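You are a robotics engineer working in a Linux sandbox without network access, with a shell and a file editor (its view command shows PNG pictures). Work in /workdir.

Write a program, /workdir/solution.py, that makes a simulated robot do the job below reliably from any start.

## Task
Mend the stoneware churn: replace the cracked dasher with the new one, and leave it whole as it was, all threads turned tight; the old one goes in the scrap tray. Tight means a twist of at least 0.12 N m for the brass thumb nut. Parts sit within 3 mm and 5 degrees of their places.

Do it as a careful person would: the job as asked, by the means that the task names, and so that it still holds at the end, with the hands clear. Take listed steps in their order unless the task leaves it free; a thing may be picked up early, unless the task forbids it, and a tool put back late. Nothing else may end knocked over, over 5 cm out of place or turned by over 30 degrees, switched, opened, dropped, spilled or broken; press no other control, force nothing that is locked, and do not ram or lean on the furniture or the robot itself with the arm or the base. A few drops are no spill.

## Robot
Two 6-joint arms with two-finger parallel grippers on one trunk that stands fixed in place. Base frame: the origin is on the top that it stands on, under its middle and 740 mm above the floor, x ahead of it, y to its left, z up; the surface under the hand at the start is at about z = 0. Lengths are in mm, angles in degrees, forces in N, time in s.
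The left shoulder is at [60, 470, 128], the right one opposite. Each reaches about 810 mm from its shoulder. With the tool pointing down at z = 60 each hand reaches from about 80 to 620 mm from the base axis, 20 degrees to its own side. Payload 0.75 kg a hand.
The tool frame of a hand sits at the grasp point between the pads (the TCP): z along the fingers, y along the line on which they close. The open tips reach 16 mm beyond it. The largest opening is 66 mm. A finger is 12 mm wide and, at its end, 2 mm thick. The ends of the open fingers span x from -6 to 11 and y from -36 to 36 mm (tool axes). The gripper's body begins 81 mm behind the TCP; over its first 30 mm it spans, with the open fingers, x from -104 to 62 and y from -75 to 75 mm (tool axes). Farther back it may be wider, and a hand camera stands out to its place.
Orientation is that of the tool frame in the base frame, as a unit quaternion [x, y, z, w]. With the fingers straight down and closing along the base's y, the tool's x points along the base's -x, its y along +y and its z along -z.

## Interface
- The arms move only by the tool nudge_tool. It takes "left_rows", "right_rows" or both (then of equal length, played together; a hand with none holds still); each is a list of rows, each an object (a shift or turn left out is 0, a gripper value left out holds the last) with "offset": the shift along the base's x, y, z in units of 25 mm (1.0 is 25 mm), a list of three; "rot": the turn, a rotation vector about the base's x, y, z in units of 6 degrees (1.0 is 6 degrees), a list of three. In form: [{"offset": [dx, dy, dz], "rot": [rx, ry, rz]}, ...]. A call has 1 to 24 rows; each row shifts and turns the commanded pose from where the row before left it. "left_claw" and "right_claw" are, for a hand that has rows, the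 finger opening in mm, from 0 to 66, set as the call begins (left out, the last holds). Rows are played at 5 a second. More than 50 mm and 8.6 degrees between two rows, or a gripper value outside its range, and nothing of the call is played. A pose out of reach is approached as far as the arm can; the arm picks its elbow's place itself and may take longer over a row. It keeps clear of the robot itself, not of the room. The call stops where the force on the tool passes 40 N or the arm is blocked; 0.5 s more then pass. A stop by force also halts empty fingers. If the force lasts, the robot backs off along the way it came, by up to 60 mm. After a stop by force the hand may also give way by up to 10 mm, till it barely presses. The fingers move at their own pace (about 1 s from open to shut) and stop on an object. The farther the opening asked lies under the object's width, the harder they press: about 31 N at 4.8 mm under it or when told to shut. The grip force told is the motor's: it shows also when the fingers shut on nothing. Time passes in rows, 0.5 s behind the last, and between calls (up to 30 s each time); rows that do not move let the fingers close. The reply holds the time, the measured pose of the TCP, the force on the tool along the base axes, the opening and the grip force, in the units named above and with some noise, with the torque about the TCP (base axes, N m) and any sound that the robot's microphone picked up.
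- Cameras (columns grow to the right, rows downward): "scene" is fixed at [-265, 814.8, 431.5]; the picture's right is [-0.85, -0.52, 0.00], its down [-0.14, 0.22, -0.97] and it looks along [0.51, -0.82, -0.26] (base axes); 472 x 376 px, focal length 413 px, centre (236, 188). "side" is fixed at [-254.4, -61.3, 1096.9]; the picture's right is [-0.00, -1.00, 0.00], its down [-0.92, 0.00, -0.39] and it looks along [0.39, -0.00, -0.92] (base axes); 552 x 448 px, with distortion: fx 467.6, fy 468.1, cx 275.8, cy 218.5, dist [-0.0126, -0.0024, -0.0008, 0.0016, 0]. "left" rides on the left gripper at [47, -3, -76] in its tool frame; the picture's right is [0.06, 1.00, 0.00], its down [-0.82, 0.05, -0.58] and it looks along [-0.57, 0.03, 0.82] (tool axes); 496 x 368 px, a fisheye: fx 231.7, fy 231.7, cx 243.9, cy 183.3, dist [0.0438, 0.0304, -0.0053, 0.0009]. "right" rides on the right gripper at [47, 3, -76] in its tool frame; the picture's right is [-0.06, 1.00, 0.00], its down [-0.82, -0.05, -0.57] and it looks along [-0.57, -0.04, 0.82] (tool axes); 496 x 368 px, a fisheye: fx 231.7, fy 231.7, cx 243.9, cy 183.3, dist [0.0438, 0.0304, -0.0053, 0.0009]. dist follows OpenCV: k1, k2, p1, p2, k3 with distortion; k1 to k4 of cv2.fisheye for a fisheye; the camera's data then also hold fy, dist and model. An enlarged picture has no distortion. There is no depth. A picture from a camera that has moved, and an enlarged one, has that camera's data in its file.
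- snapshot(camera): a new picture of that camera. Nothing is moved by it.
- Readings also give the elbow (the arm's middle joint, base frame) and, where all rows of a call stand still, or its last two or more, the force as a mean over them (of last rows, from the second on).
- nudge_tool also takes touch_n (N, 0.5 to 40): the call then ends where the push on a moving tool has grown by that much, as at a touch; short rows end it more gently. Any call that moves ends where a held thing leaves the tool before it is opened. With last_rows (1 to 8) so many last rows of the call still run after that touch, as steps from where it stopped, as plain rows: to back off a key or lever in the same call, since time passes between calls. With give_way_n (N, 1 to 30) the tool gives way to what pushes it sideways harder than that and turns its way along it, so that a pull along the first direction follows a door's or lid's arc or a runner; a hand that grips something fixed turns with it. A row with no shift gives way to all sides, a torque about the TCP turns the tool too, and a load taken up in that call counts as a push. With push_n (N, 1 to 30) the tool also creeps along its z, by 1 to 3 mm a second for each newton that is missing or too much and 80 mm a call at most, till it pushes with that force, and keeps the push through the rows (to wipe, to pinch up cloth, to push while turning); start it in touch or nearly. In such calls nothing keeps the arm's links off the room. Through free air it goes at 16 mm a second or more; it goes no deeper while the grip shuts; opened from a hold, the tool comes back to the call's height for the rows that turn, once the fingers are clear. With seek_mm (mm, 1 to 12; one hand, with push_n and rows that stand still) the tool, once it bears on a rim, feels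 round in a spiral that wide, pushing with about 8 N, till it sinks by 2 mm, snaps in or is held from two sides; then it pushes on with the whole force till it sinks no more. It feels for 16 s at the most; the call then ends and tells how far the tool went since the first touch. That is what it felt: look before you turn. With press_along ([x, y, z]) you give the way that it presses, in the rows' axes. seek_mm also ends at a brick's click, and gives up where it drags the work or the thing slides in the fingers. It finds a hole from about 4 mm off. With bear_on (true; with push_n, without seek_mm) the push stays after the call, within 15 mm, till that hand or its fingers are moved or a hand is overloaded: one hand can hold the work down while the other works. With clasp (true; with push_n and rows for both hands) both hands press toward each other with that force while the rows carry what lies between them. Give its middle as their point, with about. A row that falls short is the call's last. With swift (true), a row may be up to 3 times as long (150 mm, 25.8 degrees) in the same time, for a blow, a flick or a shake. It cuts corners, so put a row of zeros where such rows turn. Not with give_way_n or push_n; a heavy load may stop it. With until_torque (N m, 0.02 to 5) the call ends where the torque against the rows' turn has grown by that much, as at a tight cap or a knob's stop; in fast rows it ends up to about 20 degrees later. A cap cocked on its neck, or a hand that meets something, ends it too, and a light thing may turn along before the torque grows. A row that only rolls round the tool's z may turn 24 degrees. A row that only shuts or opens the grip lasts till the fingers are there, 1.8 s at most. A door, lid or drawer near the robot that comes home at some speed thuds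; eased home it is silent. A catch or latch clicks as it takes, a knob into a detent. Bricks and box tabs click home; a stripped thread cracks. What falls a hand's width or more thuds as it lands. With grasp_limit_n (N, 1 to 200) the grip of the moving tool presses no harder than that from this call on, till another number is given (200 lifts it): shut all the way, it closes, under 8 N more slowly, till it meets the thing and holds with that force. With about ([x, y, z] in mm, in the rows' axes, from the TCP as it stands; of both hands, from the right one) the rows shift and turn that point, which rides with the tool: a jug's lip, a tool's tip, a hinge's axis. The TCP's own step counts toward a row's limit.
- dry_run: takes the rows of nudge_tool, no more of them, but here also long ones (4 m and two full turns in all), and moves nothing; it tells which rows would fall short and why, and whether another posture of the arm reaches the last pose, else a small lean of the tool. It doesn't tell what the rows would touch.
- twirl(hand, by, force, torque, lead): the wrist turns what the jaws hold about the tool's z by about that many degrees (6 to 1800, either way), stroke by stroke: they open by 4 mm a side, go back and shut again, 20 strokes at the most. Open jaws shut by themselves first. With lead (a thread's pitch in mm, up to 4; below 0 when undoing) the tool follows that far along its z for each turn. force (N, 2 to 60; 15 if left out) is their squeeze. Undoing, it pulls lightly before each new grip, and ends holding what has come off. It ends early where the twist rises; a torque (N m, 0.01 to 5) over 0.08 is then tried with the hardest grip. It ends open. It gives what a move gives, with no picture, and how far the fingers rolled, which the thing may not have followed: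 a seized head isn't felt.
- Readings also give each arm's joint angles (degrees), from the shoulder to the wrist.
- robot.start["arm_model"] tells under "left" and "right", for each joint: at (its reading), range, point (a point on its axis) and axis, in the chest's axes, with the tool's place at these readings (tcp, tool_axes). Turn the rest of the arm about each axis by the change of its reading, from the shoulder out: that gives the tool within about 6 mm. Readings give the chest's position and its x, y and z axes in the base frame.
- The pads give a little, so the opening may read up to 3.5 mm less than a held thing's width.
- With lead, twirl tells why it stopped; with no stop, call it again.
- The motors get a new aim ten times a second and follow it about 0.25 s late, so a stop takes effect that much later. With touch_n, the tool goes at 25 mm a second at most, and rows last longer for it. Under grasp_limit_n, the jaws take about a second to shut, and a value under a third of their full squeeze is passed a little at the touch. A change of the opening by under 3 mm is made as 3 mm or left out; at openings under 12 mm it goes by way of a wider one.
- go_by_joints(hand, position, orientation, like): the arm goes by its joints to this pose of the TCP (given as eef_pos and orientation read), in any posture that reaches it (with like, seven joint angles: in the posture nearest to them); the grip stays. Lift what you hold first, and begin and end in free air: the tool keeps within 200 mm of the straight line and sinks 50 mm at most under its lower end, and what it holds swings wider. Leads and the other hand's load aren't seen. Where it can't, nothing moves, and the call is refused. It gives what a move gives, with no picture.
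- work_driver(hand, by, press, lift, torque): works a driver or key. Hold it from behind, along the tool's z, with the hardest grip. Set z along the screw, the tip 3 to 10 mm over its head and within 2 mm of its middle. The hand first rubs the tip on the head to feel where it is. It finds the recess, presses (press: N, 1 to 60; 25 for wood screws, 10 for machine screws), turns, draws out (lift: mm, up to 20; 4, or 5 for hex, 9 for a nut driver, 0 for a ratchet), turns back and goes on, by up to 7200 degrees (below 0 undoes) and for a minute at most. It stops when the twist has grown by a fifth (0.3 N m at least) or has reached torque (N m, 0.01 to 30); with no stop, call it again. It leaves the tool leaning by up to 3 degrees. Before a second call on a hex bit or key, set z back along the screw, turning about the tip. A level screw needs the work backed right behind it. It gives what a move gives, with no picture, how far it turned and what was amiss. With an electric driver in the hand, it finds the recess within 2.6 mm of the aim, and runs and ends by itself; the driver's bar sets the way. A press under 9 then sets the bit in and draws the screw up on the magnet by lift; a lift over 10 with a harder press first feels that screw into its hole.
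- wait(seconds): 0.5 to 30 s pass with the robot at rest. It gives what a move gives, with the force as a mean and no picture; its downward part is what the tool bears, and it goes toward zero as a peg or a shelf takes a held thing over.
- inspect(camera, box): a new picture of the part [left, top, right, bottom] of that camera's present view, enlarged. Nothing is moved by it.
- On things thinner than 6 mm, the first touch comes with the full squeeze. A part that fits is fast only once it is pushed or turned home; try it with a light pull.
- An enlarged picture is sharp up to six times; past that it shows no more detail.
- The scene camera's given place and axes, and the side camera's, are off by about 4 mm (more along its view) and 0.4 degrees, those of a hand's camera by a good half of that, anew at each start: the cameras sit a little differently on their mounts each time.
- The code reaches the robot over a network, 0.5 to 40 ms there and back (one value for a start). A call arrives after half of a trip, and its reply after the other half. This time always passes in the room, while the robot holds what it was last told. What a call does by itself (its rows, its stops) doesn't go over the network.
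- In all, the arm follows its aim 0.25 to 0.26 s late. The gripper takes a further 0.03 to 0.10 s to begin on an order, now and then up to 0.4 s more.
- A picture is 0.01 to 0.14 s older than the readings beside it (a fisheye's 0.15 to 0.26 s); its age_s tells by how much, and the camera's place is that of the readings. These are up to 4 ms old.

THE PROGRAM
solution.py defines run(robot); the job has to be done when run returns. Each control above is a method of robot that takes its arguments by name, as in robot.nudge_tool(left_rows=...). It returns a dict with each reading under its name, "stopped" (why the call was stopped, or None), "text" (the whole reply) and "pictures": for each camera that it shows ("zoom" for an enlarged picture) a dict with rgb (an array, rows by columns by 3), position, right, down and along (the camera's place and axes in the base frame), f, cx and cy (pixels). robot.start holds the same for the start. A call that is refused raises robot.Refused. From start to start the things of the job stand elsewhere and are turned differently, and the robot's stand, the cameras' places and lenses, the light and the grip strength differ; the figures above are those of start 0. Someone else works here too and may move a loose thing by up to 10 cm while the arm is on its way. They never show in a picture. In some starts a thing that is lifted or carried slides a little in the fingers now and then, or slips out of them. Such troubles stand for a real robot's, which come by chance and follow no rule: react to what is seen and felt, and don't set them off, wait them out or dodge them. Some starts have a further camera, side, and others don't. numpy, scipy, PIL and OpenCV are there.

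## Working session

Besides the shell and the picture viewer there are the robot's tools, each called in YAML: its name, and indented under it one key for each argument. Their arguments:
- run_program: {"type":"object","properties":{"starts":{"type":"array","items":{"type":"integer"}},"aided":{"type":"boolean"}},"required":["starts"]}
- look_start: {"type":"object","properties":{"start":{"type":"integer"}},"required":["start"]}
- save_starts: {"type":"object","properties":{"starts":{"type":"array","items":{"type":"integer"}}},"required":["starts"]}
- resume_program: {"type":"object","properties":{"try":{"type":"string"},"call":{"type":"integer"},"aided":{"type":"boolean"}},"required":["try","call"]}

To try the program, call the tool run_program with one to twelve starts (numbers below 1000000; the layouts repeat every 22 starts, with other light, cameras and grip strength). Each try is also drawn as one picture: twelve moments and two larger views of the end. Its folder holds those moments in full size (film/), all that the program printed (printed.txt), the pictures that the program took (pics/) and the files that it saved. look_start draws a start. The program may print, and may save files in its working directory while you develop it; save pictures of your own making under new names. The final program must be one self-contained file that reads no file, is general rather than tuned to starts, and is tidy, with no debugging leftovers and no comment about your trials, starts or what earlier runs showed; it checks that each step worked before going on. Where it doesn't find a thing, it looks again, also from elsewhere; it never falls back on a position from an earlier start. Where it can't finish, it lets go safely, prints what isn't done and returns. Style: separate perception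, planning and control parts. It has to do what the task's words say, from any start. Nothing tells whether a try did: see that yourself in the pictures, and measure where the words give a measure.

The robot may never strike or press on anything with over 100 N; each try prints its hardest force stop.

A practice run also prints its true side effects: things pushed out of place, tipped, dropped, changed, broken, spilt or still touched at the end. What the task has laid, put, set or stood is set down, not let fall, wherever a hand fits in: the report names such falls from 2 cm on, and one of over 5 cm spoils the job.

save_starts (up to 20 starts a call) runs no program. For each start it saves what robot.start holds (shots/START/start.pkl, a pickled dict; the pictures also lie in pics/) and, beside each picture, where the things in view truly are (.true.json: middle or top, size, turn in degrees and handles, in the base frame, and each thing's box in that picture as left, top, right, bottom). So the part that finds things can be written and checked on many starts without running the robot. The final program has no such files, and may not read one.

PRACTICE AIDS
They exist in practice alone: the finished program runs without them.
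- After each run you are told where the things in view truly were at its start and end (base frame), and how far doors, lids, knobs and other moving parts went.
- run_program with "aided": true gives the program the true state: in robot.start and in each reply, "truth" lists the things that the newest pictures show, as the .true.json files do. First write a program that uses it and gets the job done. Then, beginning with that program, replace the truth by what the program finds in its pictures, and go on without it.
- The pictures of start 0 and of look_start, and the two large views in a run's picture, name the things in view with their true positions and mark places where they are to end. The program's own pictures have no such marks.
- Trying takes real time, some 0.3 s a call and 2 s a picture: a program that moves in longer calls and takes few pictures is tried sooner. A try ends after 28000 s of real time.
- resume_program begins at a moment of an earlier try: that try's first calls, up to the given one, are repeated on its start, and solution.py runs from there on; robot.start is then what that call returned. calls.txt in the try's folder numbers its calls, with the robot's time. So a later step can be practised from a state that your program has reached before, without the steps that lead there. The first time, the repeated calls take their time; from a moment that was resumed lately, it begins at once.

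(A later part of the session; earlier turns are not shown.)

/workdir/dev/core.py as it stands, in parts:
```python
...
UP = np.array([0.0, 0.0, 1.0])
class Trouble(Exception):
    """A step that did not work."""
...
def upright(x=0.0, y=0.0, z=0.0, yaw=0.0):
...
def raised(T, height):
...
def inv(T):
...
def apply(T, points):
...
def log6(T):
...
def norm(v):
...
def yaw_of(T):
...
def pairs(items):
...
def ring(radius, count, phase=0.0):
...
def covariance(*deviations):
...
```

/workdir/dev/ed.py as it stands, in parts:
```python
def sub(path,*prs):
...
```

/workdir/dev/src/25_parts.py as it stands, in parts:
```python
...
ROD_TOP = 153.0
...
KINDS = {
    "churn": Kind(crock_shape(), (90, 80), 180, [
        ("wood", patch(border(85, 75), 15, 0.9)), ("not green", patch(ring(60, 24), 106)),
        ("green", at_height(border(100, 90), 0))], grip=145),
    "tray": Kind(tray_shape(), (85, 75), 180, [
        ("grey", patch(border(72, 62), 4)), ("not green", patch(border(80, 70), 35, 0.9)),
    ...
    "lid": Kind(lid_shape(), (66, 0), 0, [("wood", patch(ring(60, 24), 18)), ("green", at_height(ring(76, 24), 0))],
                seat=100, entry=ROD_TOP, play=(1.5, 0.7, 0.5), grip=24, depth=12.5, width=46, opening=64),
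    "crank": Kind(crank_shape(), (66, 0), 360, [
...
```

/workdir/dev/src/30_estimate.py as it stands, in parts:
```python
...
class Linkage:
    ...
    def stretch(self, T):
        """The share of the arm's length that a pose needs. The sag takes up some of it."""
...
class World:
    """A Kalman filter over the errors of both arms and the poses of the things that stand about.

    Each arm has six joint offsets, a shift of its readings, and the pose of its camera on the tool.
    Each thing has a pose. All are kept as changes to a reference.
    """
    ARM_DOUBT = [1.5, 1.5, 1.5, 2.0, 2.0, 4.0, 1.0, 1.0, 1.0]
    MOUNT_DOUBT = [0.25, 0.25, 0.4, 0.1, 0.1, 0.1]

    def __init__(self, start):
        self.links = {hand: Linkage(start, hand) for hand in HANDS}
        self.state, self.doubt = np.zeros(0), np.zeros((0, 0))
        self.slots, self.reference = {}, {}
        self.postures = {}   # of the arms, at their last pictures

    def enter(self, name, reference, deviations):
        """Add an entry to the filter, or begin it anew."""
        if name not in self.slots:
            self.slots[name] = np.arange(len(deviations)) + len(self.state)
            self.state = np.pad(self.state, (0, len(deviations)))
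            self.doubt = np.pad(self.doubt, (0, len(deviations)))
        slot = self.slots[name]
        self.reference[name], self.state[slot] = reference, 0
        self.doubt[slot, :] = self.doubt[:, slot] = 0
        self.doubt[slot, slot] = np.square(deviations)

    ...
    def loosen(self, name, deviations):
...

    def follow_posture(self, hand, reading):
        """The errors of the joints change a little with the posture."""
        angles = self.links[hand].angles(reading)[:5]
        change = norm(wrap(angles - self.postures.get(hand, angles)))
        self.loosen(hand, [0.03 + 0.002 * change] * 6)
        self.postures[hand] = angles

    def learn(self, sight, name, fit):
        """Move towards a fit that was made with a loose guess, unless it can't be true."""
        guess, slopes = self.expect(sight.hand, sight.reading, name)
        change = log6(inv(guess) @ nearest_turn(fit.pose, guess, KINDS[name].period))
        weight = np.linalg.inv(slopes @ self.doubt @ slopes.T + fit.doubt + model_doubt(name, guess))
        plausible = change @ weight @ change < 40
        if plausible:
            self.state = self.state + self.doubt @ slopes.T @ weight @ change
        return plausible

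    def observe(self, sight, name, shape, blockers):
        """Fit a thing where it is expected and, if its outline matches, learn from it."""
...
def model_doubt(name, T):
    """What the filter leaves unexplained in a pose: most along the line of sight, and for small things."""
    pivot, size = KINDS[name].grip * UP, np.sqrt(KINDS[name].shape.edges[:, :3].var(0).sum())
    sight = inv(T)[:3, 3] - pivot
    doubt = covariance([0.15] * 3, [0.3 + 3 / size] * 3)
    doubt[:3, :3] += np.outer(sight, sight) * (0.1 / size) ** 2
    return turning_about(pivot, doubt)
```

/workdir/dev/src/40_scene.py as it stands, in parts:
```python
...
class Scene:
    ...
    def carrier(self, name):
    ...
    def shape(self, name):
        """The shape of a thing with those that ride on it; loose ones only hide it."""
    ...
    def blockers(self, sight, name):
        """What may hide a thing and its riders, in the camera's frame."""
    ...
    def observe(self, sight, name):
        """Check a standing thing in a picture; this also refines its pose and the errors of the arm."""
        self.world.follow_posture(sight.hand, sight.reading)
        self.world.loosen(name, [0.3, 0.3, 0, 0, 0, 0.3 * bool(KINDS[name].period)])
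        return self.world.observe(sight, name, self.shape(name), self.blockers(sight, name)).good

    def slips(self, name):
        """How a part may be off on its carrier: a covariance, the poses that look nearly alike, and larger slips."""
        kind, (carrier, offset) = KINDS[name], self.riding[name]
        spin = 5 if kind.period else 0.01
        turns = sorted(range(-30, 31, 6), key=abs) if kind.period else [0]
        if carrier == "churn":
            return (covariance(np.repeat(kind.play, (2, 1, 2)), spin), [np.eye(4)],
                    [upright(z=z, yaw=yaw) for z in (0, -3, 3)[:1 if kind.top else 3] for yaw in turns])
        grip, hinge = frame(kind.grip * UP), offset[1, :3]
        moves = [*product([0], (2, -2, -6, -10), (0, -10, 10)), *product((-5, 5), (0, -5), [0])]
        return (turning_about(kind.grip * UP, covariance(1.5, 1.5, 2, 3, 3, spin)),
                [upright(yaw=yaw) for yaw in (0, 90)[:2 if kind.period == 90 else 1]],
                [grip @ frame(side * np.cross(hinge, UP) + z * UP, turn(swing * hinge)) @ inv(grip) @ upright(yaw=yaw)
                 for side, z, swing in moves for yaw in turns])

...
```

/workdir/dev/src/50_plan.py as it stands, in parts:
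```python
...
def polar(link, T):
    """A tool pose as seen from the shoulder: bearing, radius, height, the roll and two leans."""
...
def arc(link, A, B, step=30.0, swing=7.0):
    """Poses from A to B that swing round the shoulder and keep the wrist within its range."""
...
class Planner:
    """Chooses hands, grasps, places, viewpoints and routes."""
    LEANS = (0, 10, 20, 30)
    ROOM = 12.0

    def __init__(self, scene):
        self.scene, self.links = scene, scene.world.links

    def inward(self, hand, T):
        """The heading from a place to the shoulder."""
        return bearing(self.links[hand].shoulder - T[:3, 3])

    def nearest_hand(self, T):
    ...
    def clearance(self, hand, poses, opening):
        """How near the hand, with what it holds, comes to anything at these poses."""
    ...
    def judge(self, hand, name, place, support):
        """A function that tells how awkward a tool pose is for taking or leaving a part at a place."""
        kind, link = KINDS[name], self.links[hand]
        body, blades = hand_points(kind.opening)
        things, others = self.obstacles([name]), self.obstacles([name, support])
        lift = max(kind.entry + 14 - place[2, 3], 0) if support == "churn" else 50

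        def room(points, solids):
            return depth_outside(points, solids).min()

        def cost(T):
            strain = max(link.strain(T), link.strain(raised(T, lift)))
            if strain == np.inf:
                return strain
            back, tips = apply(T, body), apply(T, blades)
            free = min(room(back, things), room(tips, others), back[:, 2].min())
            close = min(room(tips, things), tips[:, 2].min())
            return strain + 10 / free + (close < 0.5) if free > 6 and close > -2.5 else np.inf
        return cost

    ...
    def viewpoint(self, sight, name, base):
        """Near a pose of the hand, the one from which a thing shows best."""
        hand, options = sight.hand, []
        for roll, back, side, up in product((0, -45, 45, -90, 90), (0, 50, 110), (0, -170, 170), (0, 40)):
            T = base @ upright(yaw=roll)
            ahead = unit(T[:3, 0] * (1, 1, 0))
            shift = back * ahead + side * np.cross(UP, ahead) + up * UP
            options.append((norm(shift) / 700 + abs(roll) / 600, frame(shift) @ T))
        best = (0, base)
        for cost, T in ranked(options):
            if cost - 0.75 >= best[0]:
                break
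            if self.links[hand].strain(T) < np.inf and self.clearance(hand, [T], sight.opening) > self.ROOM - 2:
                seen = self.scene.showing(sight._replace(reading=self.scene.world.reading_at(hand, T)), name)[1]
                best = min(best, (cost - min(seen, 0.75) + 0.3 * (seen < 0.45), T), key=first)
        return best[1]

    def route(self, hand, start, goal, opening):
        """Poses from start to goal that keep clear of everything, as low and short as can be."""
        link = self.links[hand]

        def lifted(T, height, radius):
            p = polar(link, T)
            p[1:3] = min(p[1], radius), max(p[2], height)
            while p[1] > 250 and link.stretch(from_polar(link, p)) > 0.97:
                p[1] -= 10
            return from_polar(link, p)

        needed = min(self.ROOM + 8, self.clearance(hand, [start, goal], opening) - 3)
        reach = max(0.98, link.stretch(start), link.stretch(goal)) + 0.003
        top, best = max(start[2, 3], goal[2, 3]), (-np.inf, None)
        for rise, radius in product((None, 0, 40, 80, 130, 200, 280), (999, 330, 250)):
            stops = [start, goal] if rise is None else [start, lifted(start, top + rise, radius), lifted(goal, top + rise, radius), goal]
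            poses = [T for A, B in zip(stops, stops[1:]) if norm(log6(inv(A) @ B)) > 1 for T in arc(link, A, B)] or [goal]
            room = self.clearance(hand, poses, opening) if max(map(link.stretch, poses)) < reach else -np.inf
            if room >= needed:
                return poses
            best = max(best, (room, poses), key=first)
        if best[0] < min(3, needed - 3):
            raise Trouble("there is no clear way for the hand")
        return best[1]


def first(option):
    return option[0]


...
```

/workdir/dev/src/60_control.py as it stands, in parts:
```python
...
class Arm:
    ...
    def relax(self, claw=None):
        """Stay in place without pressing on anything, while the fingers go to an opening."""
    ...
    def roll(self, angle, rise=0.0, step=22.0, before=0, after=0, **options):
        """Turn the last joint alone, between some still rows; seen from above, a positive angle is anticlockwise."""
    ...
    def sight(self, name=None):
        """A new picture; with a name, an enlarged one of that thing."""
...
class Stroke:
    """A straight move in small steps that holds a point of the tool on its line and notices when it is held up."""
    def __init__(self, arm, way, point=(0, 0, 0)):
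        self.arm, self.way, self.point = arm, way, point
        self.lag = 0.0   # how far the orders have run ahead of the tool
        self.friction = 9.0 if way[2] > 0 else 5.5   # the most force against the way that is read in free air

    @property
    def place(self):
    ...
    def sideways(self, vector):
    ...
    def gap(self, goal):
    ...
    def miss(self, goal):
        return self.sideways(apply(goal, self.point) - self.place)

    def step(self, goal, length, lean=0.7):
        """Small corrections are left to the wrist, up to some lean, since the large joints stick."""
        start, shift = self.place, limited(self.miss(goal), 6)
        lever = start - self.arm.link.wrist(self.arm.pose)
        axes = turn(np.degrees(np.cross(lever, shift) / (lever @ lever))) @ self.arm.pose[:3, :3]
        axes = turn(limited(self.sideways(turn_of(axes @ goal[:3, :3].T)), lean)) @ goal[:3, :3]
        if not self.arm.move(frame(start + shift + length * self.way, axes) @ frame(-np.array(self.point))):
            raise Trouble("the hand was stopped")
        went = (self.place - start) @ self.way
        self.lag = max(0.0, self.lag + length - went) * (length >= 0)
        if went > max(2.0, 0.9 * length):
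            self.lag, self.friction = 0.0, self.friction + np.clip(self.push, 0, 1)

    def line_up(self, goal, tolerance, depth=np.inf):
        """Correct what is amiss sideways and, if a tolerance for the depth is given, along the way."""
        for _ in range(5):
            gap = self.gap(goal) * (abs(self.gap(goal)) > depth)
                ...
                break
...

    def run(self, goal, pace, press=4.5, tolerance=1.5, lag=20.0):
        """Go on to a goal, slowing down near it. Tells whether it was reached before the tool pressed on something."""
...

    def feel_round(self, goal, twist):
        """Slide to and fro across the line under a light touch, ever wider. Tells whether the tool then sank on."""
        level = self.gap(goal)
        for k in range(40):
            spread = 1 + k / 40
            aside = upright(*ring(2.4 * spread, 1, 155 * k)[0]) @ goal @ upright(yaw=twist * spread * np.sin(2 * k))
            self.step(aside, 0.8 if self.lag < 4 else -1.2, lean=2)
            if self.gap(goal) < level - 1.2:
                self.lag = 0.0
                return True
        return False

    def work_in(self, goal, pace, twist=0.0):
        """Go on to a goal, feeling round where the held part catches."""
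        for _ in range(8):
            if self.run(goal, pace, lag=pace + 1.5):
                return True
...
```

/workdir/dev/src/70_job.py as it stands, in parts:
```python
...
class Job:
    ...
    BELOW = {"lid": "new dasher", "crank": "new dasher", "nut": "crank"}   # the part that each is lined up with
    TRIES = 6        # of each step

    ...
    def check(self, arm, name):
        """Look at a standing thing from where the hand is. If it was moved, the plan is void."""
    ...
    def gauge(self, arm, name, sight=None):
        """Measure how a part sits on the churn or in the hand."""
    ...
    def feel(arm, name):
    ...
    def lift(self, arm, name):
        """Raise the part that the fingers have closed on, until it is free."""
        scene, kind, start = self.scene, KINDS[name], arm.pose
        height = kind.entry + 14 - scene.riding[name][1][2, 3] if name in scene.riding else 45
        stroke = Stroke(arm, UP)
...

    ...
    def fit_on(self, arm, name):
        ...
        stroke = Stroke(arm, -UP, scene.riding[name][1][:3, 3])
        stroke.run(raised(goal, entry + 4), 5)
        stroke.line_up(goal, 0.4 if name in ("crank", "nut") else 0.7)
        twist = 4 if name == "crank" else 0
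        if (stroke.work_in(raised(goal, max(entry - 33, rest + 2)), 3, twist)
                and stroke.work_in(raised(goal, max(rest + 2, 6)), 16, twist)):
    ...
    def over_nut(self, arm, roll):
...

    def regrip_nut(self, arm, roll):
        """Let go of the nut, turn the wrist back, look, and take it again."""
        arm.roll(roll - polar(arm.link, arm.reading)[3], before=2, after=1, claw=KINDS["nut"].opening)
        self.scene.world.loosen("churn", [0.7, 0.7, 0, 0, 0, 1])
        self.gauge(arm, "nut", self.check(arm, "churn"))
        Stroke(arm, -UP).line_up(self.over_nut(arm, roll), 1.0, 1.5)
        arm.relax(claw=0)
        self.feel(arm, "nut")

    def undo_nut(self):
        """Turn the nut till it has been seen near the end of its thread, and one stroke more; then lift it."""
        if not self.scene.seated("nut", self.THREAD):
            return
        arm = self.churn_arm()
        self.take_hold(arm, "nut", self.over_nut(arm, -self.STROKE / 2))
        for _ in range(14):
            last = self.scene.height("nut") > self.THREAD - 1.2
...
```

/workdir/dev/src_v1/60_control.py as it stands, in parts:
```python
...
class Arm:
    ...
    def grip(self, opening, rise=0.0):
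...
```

```bash
cd /workdir/dev; rm -rf src_v4; cp -r src src_v4; cat > /tmp/e1.py <<'E'
from ed import sub
sub('src/30_estimate.py',
("ARM_DOUBT = [1.5, 1.5, 1.5, 2.0, 2.0, 4.0, 1.0, 1.0, 1.0]","ARM_DOUBT = [1.5, 1.5, 1.5, 2.0, 2.0, 4.0, 4.0, 2.0, 1.0]"),
("MOUNT_DOUBT = [0.25, 0.25, 0.4, 0.1, 0.1, 0.1]","MOUNT_DOUBT = [0.25, 0.25, 0.4, 0.15, 0.15, 0.15]"),
("        self.postures = {}   # of the arms, at their last pictures\n",""),
(("    def follow_posture(","    def learn("),""),
("""    doubt = covariance([0.15] * 3, [0.3 + 3 / size] * 3)
    doubt[:3, :3] += np.outer(sight, sight) * (0.1 / size) ** 2""","""    doubt = covariance([0.1 + 0.002 * norm(sight)] * 3, [0.3 + 3 / size] * 3)
    doubt[:3, :3] += np.outer(sight, sight) * (0.003 + 0.1 / size) ** 2"""),
)
sub('src/40_scene.py',
("""        self.world.follow_posture(sight.hand, sight.reading)
        self.world.loosen(name, [0.3, 0.3, 0, 0, 0, 0.3 * bool(KINDS[name].period)])
        return self.world.observe(sight, name, self.shape(name), self.blockers(sight, name)).good
""","""        self.world.loosen(sight.hand, [0.01] * 6)
        self.world.loosen(name, [0.3, 0.3, 0, 0, 0, 0.3 * bool(KINDS[name].period)])
        fit = self.world.observe(sight, name, self.shape(name), self.blockers(sight, name))
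        riders = {other for other in self.riding if self.carrier(other) == name}
        if fit.match > 0.45 and not fit.good and riders - self.loose:
            self.loose |= riders
            return self.observe(sight, name)
        return fit.good
"""),
("        self.world.follow_posture(sight.hand, sight.reading)\n        if name not in","        if name not in"),
("""                    [upright(z=z, yaw=yaw) for z in (0, -3, 3)[:1 if kind.top else 3] for yaw in turns])""",
"""                    [inv(offset) @ upright(z=offset[2, 3] + z, yaw=yaw_of(offset) + yaw)
                     for z in (0, -3, 3)[:1 if kind.top else 3] for yaw in turns])"""),
)
sub('src/25_parts.py',("seat=100, entry=ROD_TOP,","seat=100, entry=141,"))
sub('src/50_plan.py',
("lift = max(kind.entry + 14 - place[2, 3], 0) if","lift = max(ROD_TOP + 14 - place[2, 3], 0) if"),
(("        needed = min(self.ROOM + 8","def first("),'''        ends = min(self.CLEAR, self.clearance(hand, [start, goal], opening) - 3)
        reach = max(0.98, link.stretch(start), link.stretch(goal)) + 0.003
        top, best = max(start[2, 3], goal[2, 3]), (-np.inf, None)
        for rise, radius in product((None, 0, 20, 45, 80, 130, 200, 280), (999, 330, 250)):
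            stops = [start, goal] if rise is None else [start, lifted(start, top + rise, radius), lifted(goal, top + rise, radius), goal]
            legs = [arc(link, A, B) for A, B in pairs(stops)]
            poses = [T for leg, (A, B) in zip(legs, pairs(stops)) if norm(log6(inv(A) @ B)) > 1 for T in leg] or [goal]
            if max(map(link.stretch, poses)) > reach:
                continue
            middle = len(legs) // 2
            across = self.clearance(hand, [stops[middle]] + legs[middle], opening)
            room = self.clearance(hand, poses, opening)
            if room >= ends and across >= self.CLEAR:
                return poses
            best = max(best, (min(room, ends) + 0.01 * across, poses), key=first)
        if best[0] < min(3, ends - 3):
            raise Trouble("there is no clear way for the hand")
        return best[1]


'''),
("    ROOM = 12.0\n","    CLEAR = 20.0   # of everything, on the way across\n"),
("> self.ROOM - 2:","> self.CLEAR / 2:"),
)
sub('src/60_control.py',
("        self.lag = 0.0   # how far the orders have run ahead of the tool\n","        self.lag = 0.0   # how far the orders have run ahead of the tool\n        self.shift = np.zeros(3)   # of the line, as found by touch\n"),
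("return self.sideways(apply(goal, self.point) - self.place)","return self.sideways(apply(goal, self.point) + self.shift - self.place)"),
("self.lag = max(0.0, self.lag + length - went) * (length >= 0)","self.lag = max(0.0, self.lag + length - went) * (length > 0)"),
(("    def line_up(","    def run("),'''    def line_up(self, goal, tolerance, lean=0.7):
        """Correct what is amiss sideways."""
        for _ in range(4):
            if norm(self.miss(goal)) > tolerance:
                self.step(goal, 0, lean)

'''),
(("    def feel_round(","    def work_in("),'''    def feel_round(self, goal, twist):
        """Slide to and fro across the line, ever wider, touching down lightly. Tells whether the tool then sank on."""
        self.arm.relax()
        level, middle, easing = self.gap(goal), self.shift - self.miss(goal), True
        for k in range(60):
            spread = 1 + k / 70
            self.shift = middle + (*ring(2.4 * spread, 1, 155 * k)[0], 0)
            self.step(goal @ upright(yaw=twist * spread * np.sin(2 * k)), -1.0 if easing else 0.9, lean=2)
            if self.gap(goal) < level - 1.3:
                self.lag, self.shift = 0.0, (middle + self.shift - self.miss(goal)) / 2
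                return True
            easing = self.gap(goal) < level + 0.25 if easing else self.lag > 2.2
        return False

'''),
("if self.run(goal, pace, lag=pace + 1.5):","if self.run(goal, pace, lag=pace + 0.8):"),
)
sub('src/70_job.py',
("""        scene, kind, start = self.scene, KINDS[name], arm.pose
        height = kind.entry + 14 - scene""","""        scene, start = self.scene, arm.pose
        height = ROD_TOP + 14 - scene"""),
("""        if (stroke.work_in(raised(goal, max(entry - 33, rest + 2)), 3, twist)""","""        if (stroke.work_in(raised(goal, max(self.LAST_LEDGE - kind.seat, rest + 2)), 2, twist)"""),
("    TRIES = 6 ","    LAST_LEDGE = 123.0   # below this height of its foot, nothing is left for a part to catch on\n    TRIES = 6 "),
("        stroke.run(raised(goal, entry + 4), 5)\n","        stroke.run(raised(goal, entry + 4), 8)\n"),
(("    def regrip_nut(","    def undo_nut("),'''    def regrip_nut(self, arm, roll):
        """Let go of the nut, turn the wrist back, look, and take it again: lightly while it runs free."""
        arm.roll(roll - polar(arm.link, arm.reading)[3], before=2, after=1, claw=KINDS["nut"].opening)
        self.scene.world.loosen("churn", [0.7, 0.7, 0, 0, 0, 1])
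        self.gauge(arm, "nut", self.check(arm, "churn"))
        stroke, goal = Stroke(arm, -UP), raised(self.over_nut(arm, roll), 1)
        for _ in range(4):
            if abs(stroke.gap(goal)) > 2.5:
                stroke.step(goal, stroke.gap(goal), lean=1.2)
            elif norm(stroke.miss(goal)) > 1:
                stroke.step(goal, 0, lean=1.2)
        arm.relax()
        arm.grip(12 if 0.9 < self.scene.height("nut") < self.THREAD - 1.2 or roll > 0 and self.scene.height("nut") > 0.9 else 200)
        self.feel(arm, "nut")

'''),
)
E
python /tmp/e1.py; grep -n "relax(claw=0)\|claw=0\|line_up" src/*.py; cat ed.py; sed -n 1,60p mock.py
```

```text
src/60_control.py:157:    def line_up(self, goal, tolerance, depth=np.inf):
src/70_job.py:144:        stroke.line_up(goal(), 1.0 if name == "nut" else 1.6)
src/70_job.py:145:        arm.relax(claw=0)
src/70_job.py:229:        stroke.line_up(goal, 0.4 if name in ("crank", "nut") else 0.7)
src/70_job.py:296:        Stroke(arm, -UP).line_up(self.over_nut(arm, roll), 1.0, 1.5)
src/70_job.py:297:        arm.relax(claw=0)
def sub(path,*prs):
    s=open(path).read()
    for a,b in prs:
        if isinstance(a,tuple):a=s[s.index(a[0]):s.index(a[1],s.index(a[0])+1) if a[1] else None]
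        assert s.count(a)==1,(path,a,s.count(a));s=s.replace(a,b)
    open(path,'w').write(s)
# mock.py layouts... : runs the job's logic on a crude arm with blind (always right) vision
import sys,pickle,time,traceback
import core
from core import *
from lay import tr
from t_fric import tape
from tape_lib import _unpack
np.set_printoptions(precision=1,suppress=True,linewidth=200)
START=_unpack(tape('012_start0')[0][2])
TN={'churn':'stoneware churn','tray':'scrap tray','new dasher':'new dasher','leaflet':'leaflet'}
class Mock:
    class Refused(Exception):pass
    def __init__(s):
        s.start=START;s.L={h:Linkage(START,h) for h in HANDS};s.t=0;s.n=0;s.pics=0
        s.q={h:frame(START[h+'_eef_pos'],Rotation.from_quat(START[h+'_orientation']).as_matrix()) for h in HANDS};s.C=dict(s.q);s.op={h:66. for h in HANDS};s.nut=0.;s.tz=0;s.fz=0
    def reply(s,stopped=None):
        s.n+=1;r={'stopped':stopped,'t':s.t,'text':''}
        for h in HANDS:r.update({h+'_eef_pos':s.q[h][:3,3].tolist(),h+'_orientation':Rotation.from_matrix(s.q[h][:3,:3]).as_quat().tolist(),h+'_opening':s.op[h],h+'_force':[0,0,s.fz],h+'_wrist_torque':[0,0,s.tz],h+'_joint angles':[0]*7})
        return r
    def settle(s,h):
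        L=s.L[h];m,w=L.slack(s.C[h]);e=wrap(L.angles(s.C[h])-L.angles(s.q[h]));s.q[h]=L.bent(s.C[h],-np.clip(e,m-w,m+w))
    def go_by_joints(s,hand,position,orientation,like):
        s.C[hand]=frame(position,Rotation.from_quat(orientation).as_matrix());s.settle(hand);s.t+=1;return s.reply()
    def nudge_tool(s,**k):
        h='left' if 'left_rows' in k else 'right';rows=k[h+'_rows'];assert 1<=len(rows)<=24;sc=JOB.scene;s.t+=.5;stopped=None;s.fz=0
        if h+'_claw' in k:
            c=k[h+'_claw'];s.op[h]=c;s.tz=0
            if c<1:
                for n in sc.names():
                    if KINDS[n].width and norm(apply(sc.pose(n),KINDS[n].grip*UP)-apply(s.q[h],KINDS[n].depth*UP))<5:s.op[h]=KINDS[n].width-.7
        for r in rows:
            o,w=25*np.array(r['offset']),6*np.array(r['rot']);assert norm(o)<=50 and (norm(w)<=8.6 or norm(w)<=24 and norm(np.cross(w,s.C[h][:3,2]))<.1),(o,w)
            a=polar(s.L[h],s.q[h])[3];s.C[h]=frame(s.C[h][:3,3]+o,turn(w)@s.C[h][:3,:3]);s.settle(h);s.t+=.2
            assert s.L[h].strain(s.q[h])<np.inf or abs(polar(s.L[h],s.q[h])[3])>150 or print('  strain',polar(s.L[h],s.q[h])) is None
            if abs(s.op[h]-25.3)<.1 and sc.carrier('nut')=='churn':
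                s.nut=min(s.nut+(polar(s.L[h],s.q[h])[3]-a)/360,6);s.tz=max(0,-s.nut*360*.02)
                if s.tz>k.get('until_torque',9):stopped='torque';s.C[h]=s.q[h];break
        n=sc.held(h)
        if n:
            P=s.q[h]@sc.riding[n][1];near=norm((P-sc.pose('churn'))[:2,3])<20
            floor=KINDS[n].seat+6*(n=='nut') if near else 4*(norm((P-sc.pose('tray'))[:2,3])<50)
            if P[2,3]<floor:s.q[h]=raised(s.q[h],floor-P[2,3]);s.fz=5+3*(floor-P[2,3])
        return s.reply(stopped)
def sight(s,name=None):
    s.robot.pics+=1;return Sight(s.hand,s.reading,s.opening,s.lens)
Arm.sight=sight
for n in('observe','measure','find'):setattr(Scene,n,lambda *a,**k:True)
def survey(job):
    global JOB;JOB=job;sc=job.scene;t=tr(I);old=pickle.load(open(f'scenes/{I}.pkl','rb'))[0];sc.room,sc.table=old.room,old.table
    for n,k in TN.items():sc.stand(n,upright(*t[k]['centre'][:2],0,t[k]['yaw']) if k in t else old.pose(n),1)
    for n in('old dasher','lid','crank','nut'):sc.ride(n,'churn',upright(z=KINDS[n].seat))
    for h,a in job.arms.items():a.travel(job.planner.station(h),claw=66)
Job.survey=survey
_th=Job.take_hold
def th(s,arm,name,g):
    p=polar(arm.link,g);OUT.append('%s:%s r%d/%d/%d'%(name.replace(' dasher',''),arm.hand[0],p[1],p[3],round(p[4])));return _th(s,arm,name,g)
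Job.take_hold=th
if __name__=='__main__':
  for I in map(int,sys.argv[1:]):
    m=Mock();t0=time.time();OUT=[]Traceback (most recent call last):
  File "/tmp/e1.py", line 1, in <module>
    from ed import sub
ModuleNotFoundError: No module named 'ed'
```

```bash
cd /workdir/dev; ls; wc -l src/*; cat /tmp/e1.py
```

```text
__pycache__
ba.py
ba2.py
build.py
core.py
data.py
dbg.py
e2.py
ed.py
err1.py
geo1.py
geo2.pkl
geo2.py
geo3.py
geo4.py
geo5.py
geo6.py
kin.pkl
kin.py
lay.py
lib0.py
meas
mock.py
mv.py
ov.py
rec_meas.py
rec_states.py
replay.py
rp.py
scenes
src
src_v1
src_v2
src_v3
src_v4
st.py
states
t1.py
t_aim.py
t_band.py
t_bias.py
t_churn.py
t_det.py
t_edge.py
t_ekf.py
t_ekf0.py
t_eq.py
t_f2.py
t_find.py
t_flex.py
t_flex2.py
t_fric.py
t_held.py
t_inn.py
t_j.py
t_joint.py
t_kp.py
t_lead.py
t_lead2.py
t_map.py
t_meas.py
t_nut.py
t_obs1.py
t_obs2.py
t_off.py
t_ov.py
t_plan.py
t_rel.py
t_stiff.py
t_stiff2.py
t_tray.py
t_tray2.py
t_vis.py
t_vis2.py
t_vis3.py
t_vis4.py
t_wb.py
t_x5.py
tape.py
tape_lib.py
vis.py
x1.py
x2.py
x3.py
x4.py
x5.py
x_trials.py
xlib.py
  128 src/10_geometry.py
  295 src/20_shapes.py
  166 src/25_parts.py
  172 src/30_estimate.py
  287 src/40_scene.py
  262 src/50_plan.py
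  192 src/60_control.py
  476 src/70_job.py
 1978 total
from ed import sub
sub('src/30_estimate.py',
("ARM_DOUBT = [1.5, 1.5, 1.5, 2.0, 2.0, 4.0, 1.0, 1.0, 1.0]","ARM_DOUBT = [1.5, 1.5, 1.5, 2.0, 2.0, 4.0, 4.0, 2.0, 1.0]"),
("MOUNT_DOUBT = [0.25, 0.25, 0.4, 0.1, 0.1, 0.1]","MOUNT_DOUBT = [0.25, 0.25, 0.4, 0.15, 0.15, 0.15]"),
("        self.postures = {}   # of the arms, at their last pictures\n",""),
(("    def follow_posture(","    def learn("),""),
("""    doubt = covariance([0.15] * 3, [0.3 + 3 / size] * 3)
    doubt[:3, :3] += np.outer(sight, sight) * (0.1 / size) ** 2""","""    doubt = covariance([0.1 + 0.002 * norm(sight)] * 3, [0.3 + 3 / size] * 3)
    doubt[:3, :3] += np.outer(sight, sight) * (0.003 + 0.1 / size) ** 2"""),
)
sub('src/40_scene.py',
("""        self.world.follow_posture(sight.hand, sight.reading)
        self.world.loosen(name, [0.3, 0.3, 0, 0, 0, 0.3 * bool(KINDS[name].period)])
        return self.world.observe(sight, name, self.shape(name), self.blockers(sight, name)).good
""","""        self.world.loosen(sight.hand, [0.01] * 6)
        self.world.loosen(name, [0.3, 0.3, 0, 0, 0, 0.3 * bool(KINDS[name].period)])
        fit = self.world.observe(sight, name, self.shape(name), self.blockers(sight, name))
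        riders = {other for other in self.riding if self.carrier(other) == name}
        if fit.match > 0.45 and not fit.good and riders - self.loose:
            self.loose |= riders
            return self.observe(sight, name)
        return fit.good
"""),
("        self.world.follow_posture(sight.hand, sight.reading)\n        if name not in","        if name not in"),
("""                    [upright(z=z, yaw=yaw) for z in (0, -3, 3)[:1 if kind.top else 3] for yaw in turns])""",
"""                    [inv(offset) @ upright(z=offset[2, 3] + z, yaw=yaw_of(offset) + yaw)
                     for z in (0, -3, 3)[:1 if kind.top else 3] for yaw in turns])"""),
)
sub('src/25_parts.py',("seat=100, entry=ROD_TOP,","seat=100, entry=141,"))
sub('src/50_plan.py',
("lift = max(kind.entry + 14 - place[2, 3], 0) if","lift = max(ROD_TOP + 14 - place[2, 3], 0) if"),
(("        needed = min(self.ROOM + 8","def first("),'''        ends = min(self.CLEAR, self.clearance(hand, [start, goal], opening) - 3)
        reach = max(0.98, link.stretch(start), link.stretch(goal)) + 0.003
        top, best = max(start[2, 3], goal[2, 3]), (-np.inf, None)
        for rise, radius in product((None, 0, 20, 45, 80, 130, 200, 280), (999, 330, 250)):
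            stops = [start, goal] if rise is None else [start, lifted(start, top + rise, radius), lifted(goal, top + rise, radius), goal]
            legs = [arc(link, A, B) for A, B in pairs(stops)]
            poses = [T for leg, (A, B) in zip(legs, pairs(stops)) if norm(log6(inv(A) @ B)) > 1 for T in leg] or [goal]
            if max(map(link.stretch, poses)) > reach:
                continue
            middle = len(legs) // 2
            across = self.clearance(hand, [stops[middle]] + legs[middle], opening)
            room = self.clearance(hand, poses, opening)
            if room >= ends and across >= self.CLEAR:
                return poses
            best = max(best, (min(room, ends) + 0.01 * across, poses), key=first)
        if best[0] < min(3, ends - 3):
            raise Trouble("there is no clear way for the hand")
        return best[1]


'''),
("    ROOM = 12.0\n","    CLEAR = 20.0   # of everything, on the way across\n"),
("> self.ROOM - 2:","> self.CLEAR / 2:"),
)
sub('src/60_control.py',
("        self.lag = 0.0   # how far the orders have run ahead of the tool\n","        self.lag = 0.0   # how far the orders have run ahead of the tool\n        self.shift = np.zeros(3)   # of the line, as found by touch\n"),
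("return self.sideways(apply(goal, self.point) - self.place)","return self.sideways(apply(goal, self.point) + self.shift - self.place)"),
("self.lag = max(0.0, self.lag + length - went) * (length >= 0)","self.lag = max(0.0, self.lag + length - went) * (length > 0)"),
(("    def line_up(","    def run("),'''    def line_up(self, goal, tolerance, lean=0.7):
        """Correct what is amiss sideways."""
        for _ in range(4):
            if norm(self.miss(goal)) > tolerance:
                self.step(goal, 0, lean)

'''),
(("    def feel_round(","    def work_in("),'''    def feel_round(self, goal, twist):
        """Slide to and fro across the line, ever wider, touching down lightly. Tells whether the tool then sank on."""
        self.arm.relax()
        level, middle, easing = self.gap(goal), self.shift - self.miss(goal), True
        for k in range(60):
            spread = 1 + k / 70
            self.shift = middle + (*ring(2.4 * spread, 1, 155 * k)[0], 0)
            self.step(goal @ upright(yaw=twist * spread * np.sin(2 * k)), -1.0 if easing else 0.9, lean=2)
            if self.gap(goal) < level - 1.3:
                self.lag, self.shift = 0.0, (middle + self.shift - self.miss(goal)) / 2
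                return True
            easing = self.gap(goal) < level + 0.25 if easing else self.lag > 2.2
        return False

'''),
("if self.run(goal, pace, lag=pace + 1.5):","if self.run(goal, pace, lag=pace + 0.8):"),
)
sub('src/70_job.py',
("""        scene, kind, start = self.scene, KINDS[name], arm.pose
        height = kind.entry + 14 - scene""","""        scene, start = self.scene, arm.pose
        height = ROD_TOP + 14 - scene"""),
("""        if (stroke.work_in(raised(goal, max(entry - 33, rest + 2)), 3, twist)""","""        if (stroke.work_in(raised(goal, max(self.LAST_LEDGE - kind.seat, rest + 2)), 2, twist)"""),
("    TRIES = 6 ","    LAST_LEDGE = 123.0   # below this height of its foot, nothing is left for a part to catch on\n    TRIES = 6 "),
("        stroke.run(raised(goal, entry + 4), 5)\n","        stroke.run(raised(goal, entry + 4), 8)\n"),
(("    def regrip_nut(","    def undo_nut("),'''    def regrip_nut(self, arm, roll):
        """Let go of the nut, turn the wrist back, look, and take it again: lightly while it runs free."""
        arm.roll(roll - polar(arm.link, arm.reading)[3], before=2, after=1, claw=KINDS["nut"].opening)
        self.scene.world.loosen("churn", [0.7, 0.7, 0, 0, 0, 1])
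        self.gauge(arm, "nut", self.check(arm, "churn"))
        stroke, goal = Stroke(arm, -UP), raised(self.over_nut(arm, roll), 1)
        for _ in range(4):
            if abs(stroke.gap(goal)) > 2.5:
                stroke.step(goal, stroke.gap(goal), lean=1.2)
            elif norm(stroke.miss(goal)) > 1:
                stroke.step(goal, 0, lean=1.2)
        arm.relax()
        arm.grip(12 if 0.9 < self.scene.height("nut") < self.THREAD - 1.2 or roll > 0 and self.scene.height("nut") > 0.9 else 200)
        self.feel(arm, "nut")

'''),
)
```

```bash
cd /workdir/dev; cat src/60_control.py
```

```text
# ============================================================================
# Control: one arm
# ============================================================================

def rounded(T):
    """The robot keeps its orders to a tenth of a millimetre."""
    return frame(T[:3, 3].round(1), T[:3, :3])


class Arm:
    """One arm, moved in true poses. Its joints are soft and stick, so the orders have to lead the readings."""
    MOST_LEAD = np.array([np.inf, np.inf, np.inf, 0.9, 0.9, np.inf])   # so that the wrist gives way sideways

    def __init__(self, robot, scene, planner, hand):
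        self.robot, self.scene, self.planner, self.hand = robot, scene, planner, hand
        self.world, self.link = scene.world, scene.world.links[hand]
        self.note(robot.start)
        self.order, self.order_known, self.shut = self.reading, False, False
        self.lens = View(robot.start["pictures"][hand])
        fit = self.lens.fit(fingers(self.opening), inv(self.lens.pose) @ self.reading, covariance([3] * 3, [0.25] * 3))
        self.world.enter_arm(hand, inv(fit.pose))

    def note(self, reply):
        self.reply, self.opening = reply, reply[self.hand + "_opening"]
        self.force, self.torque = reply[self.hand + "_force"], reply[self.hand + "_wrist_torque"]
        axes = Rotation.from_quat(reply[self.hand + "_orientation"]).as_matrix()
        self.reading = self.scene.readings[self.hand] = frame(reply[self.hand + "_eef_pos"], axes)

    @property
    def pose(self):
        return self.world.tool(self.hand, self.reading)

    @property
    def at_ease(self):
        """The order that leaves every joint where it is, in the middle of its slack."""
        return self.link.bent(self.reading, self.link.slack(self.reading)[0])

    def play(self, orders, claw=None, **options):
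        """Go through some orders, one for each row. Tells whether they ran to their end."""
        if claw is not None:
            options[self.hand + "_claw"], self.shut = float(claw), claw == 0
        for start in range(0, len(orders), 24):
            path = [rounded(T) for T in [self.order] + orders[start:start + 24]]
            rows = [{"offset": ((B[:3, 3] - A[:3, 3]) / 25).tolist(), "rot": (turn_of(B[:3, :3] @ A[:3, :3].T) / 6).tolist()}
                    for A, B in pairs(path)]
            self.note(self.robot.nudge_tool(**{self.hand + "_rows": rows}, **options))
            if self.reply["stopped"] or "out of reach" in self.reply["text"]:
                self.order, self.order_known = self.reading, False
                return False
            self.order = path[-1]
        return True

    def reset_order(self):
        """Rows only shift the order; at the start and after a stop it has to be set outright."""
        if self.order_known:
            return
        order = rounded(self.at_ease)
        try:
            self.note(self.robot.go_by_joints(
                hand=self.hand, position=order[:3, 3].tolist(), like=list(self.reply[self.hand + "_joint angles"]),
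                orientation=Rotation.from_matrix(order[:3, :3]).as_quat().tolist()))
        except self.robot.Refused:
            return
        self.order, self.order_known = order, True

    def holds(self, name):
        return self.shut and -4.5 < self.opening - KINDS[name].width < 3

    def relax(self, claw=None):
        """Stay in place without pressing on anything, while the fingers go to an opening."""
        orders = line(self.order, self.at_ease)
        self.play(orders + orders[-1:] * (claw is not None), claw)

    def pause(self):
        self.play([self.order])

    def roll(self, angle, rise=0.0, step=22.0, before=0, after=0, **options):
        """Turn the last joint alone, between some still rows; seen from above, a positive angle is anticlockwise."""
        shares = [0] * before + list(np.linspace(0, 1, int(abs(angle) / step) + 2)[1:]) + [1] * after
        return self.play([raised(self.order, rise * share) @ upright(yaw=-angle * share) for share in shares], **options)

    def follow(self, poses, free=False, before=0, after=0, **options):
        """Go through some poses. Unless the way is free, the lead that the orders have built up is kept."""
        link, orders = self.link, [self.order]
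        lead = wrap(link.angles(self.order) - link.angles(self.reading))
        for A, B in pairs([self.reading] + [self.world.reading_at(self.hand, T) for T in poses]):
            change, (middle, width) = wrap(link.angles(B) - link.angles(A)), link.slack(B)
            way = np.sign(change) * (np.abs(change) > 0.2 * width)
            most = width if free else self.MOST_LEAD
            spare = np.clip(lead - middle, -most, most)
            lead = middle + spare + way * np.maximum(0.7 * width - way * spare, 0)
            orders += line(orders[-1], link.bent(B, lead), 48, 8.4)
        return self.play(orders[:1] * before + orders[1:] + orders[-1:] * after, **options)

    def move(self, goal, **options):
        return self.follow(line(self.pose, goal), **options)

    def travel(self, goal, claw=None):
        """Go to a pose by a clear route. Only an empty hand changes its opening."""
        claw = None if self.scene.held(self.hand) else claw
        self.reset_order()
        poses = self.planner.route(self.hand, self.pose, goal, max(self.opening, claw or 0))
        if not self.follow(poses, free=True, after=2, claw=claw):
            raise Trouble("the hand was stopped on its way")

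    def sight(self, name=None):
        """A new picture; with a name, an enlarged one of that thing."""
        sight = Sight(self.hand, self.reading, self.opening, self.lens)
        points = self.scene.showing(sight, name)[0] if name else []
        if len(points):
            pixels = self.lens.pixels(points)
            low, high = np.clip([pixels.min(0) - 16, pixels.max(0) + 16], 0, self.lens.size)
            if (high - low).max() < 240:
                reply = self.robot.inspect(camera=self.hand, box=np.r_[low, high].tolist())
                return sight._replace(view=View(reply["pictures"]["zoom"]))
        return sight._replace(view=View(self.robot.snapshot(camera=self.hand)["pictures"][self.hand]))


class Stroke:
    """A straight move in small steps that holds a point of the tool on its line and notices when it is held up."""

    def __init__(self, arm, way, point=(0, 0, 0)):
        self.arm, self.way, self.point = arm, way, point
        self.lag = 0.0   # how far the orders have run ahead of the tool
        self.friction = 9.0 if way[2] > 0 else 5.5   # the most force against the way that is read in free air

    @property
    def place(self):
        return apply(self.arm.pose, self.point)

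    @property
    def push(self):
        return -self.way @ self.arm.force - self.friction

    def sideways(self, vector):
        return vector - (vector @ self.way) * self.way

    def gap(self, goal):
        return (apply(goal, self.point) - self.place) @ self.way

    def miss(self, goal):
        return self.sideways(apply(goal, self.point) - self.place)

    def step(self, goal, length, lean=0.7):
        """Small corrections are left to the wrist, up to some lean, since the large joints stick."""
        start, shift = self.place, limited(self.miss(goal), 6)
        lever = start - self.arm.link.wrist(self.arm.pose)
        axes = turn(np.degrees(np.cross(lever, shift) / (lever @ lever))) @ self.arm.pose[:3, :3]
        axes = turn(limited(self.sideways(turn_of(axes @ goal[:3, :3].T)), lean)) @ goal[:3, :3]
        if not self.arm.move(frame(start + shift + length * self.way, axes) @ frame(-np.array(self.point))):
            raise Trouble("the hand was stopped")
        went = (self.place - start) @ self.way
        self.lag = max(0.0, self.lag + length - went) * (length >= 0)
        if went > max(2.0, 0.9 * length):
            self.lag, self.friction = 0.0, self.friction + np.clip(self.push, 0, 1)

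    def line_up(self, goal, tolerance, depth=np.inf):
        """Correct what is amiss sideways and, if a tolerance for the depth is given, along the way."""
        for _ in range(5):
            gap = self.gap(goal) * (abs(self.gap(goal)) > depth)
            if norm(self.miss(goal)) < tolerance and not gap:
                break
            self.step(goal, gap)

    def run(self, goal, pace, press=4.5, tolerance=1.5, lag=20.0):
        """Go on to a goal, slowing down near it. Tells whether it was reached before the tool pressed on something."""
        while self.gap(goal) > tolerance:
            if self.push > press + 4 * (self.lag < 1) or self.lag > lag:
                return False
            self.step(goal, min(max(0.6 * self.gap(goal), min(self.gap(goal) - 0.5, 5), 2), pace))
        return True

    def feel_round(self, goal, twist):
        """Slide to and fro across the line under a light touch, ever wider. Tells whether the tool then sank on."""
        level = self.gap(goal)
        for k in range(40):
            spread = 1 + k / 40
            aside = upright(*ring(2.4 * spread, 1, 155 * k)[0]) @ goal @ upright(yaw=twist * spread * np.sin(2 * k))
            self.step(aside, 0.8 if self.lag < 4 else -1.2, lean=2)
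            if self.gap(goal) < level - 1.2:
                self.lag = 0.0
                return True
        return False

    def work_in(self, goal, pace, twist=0.0):
        """Go on to a goal, feeling round where the held part catches."""
        for _ in range(8):
            if self.run(goal, pace, lag=pace + 1.5):
                return True
            if not self.feel_round(goal, twist):
                break
        return False
```

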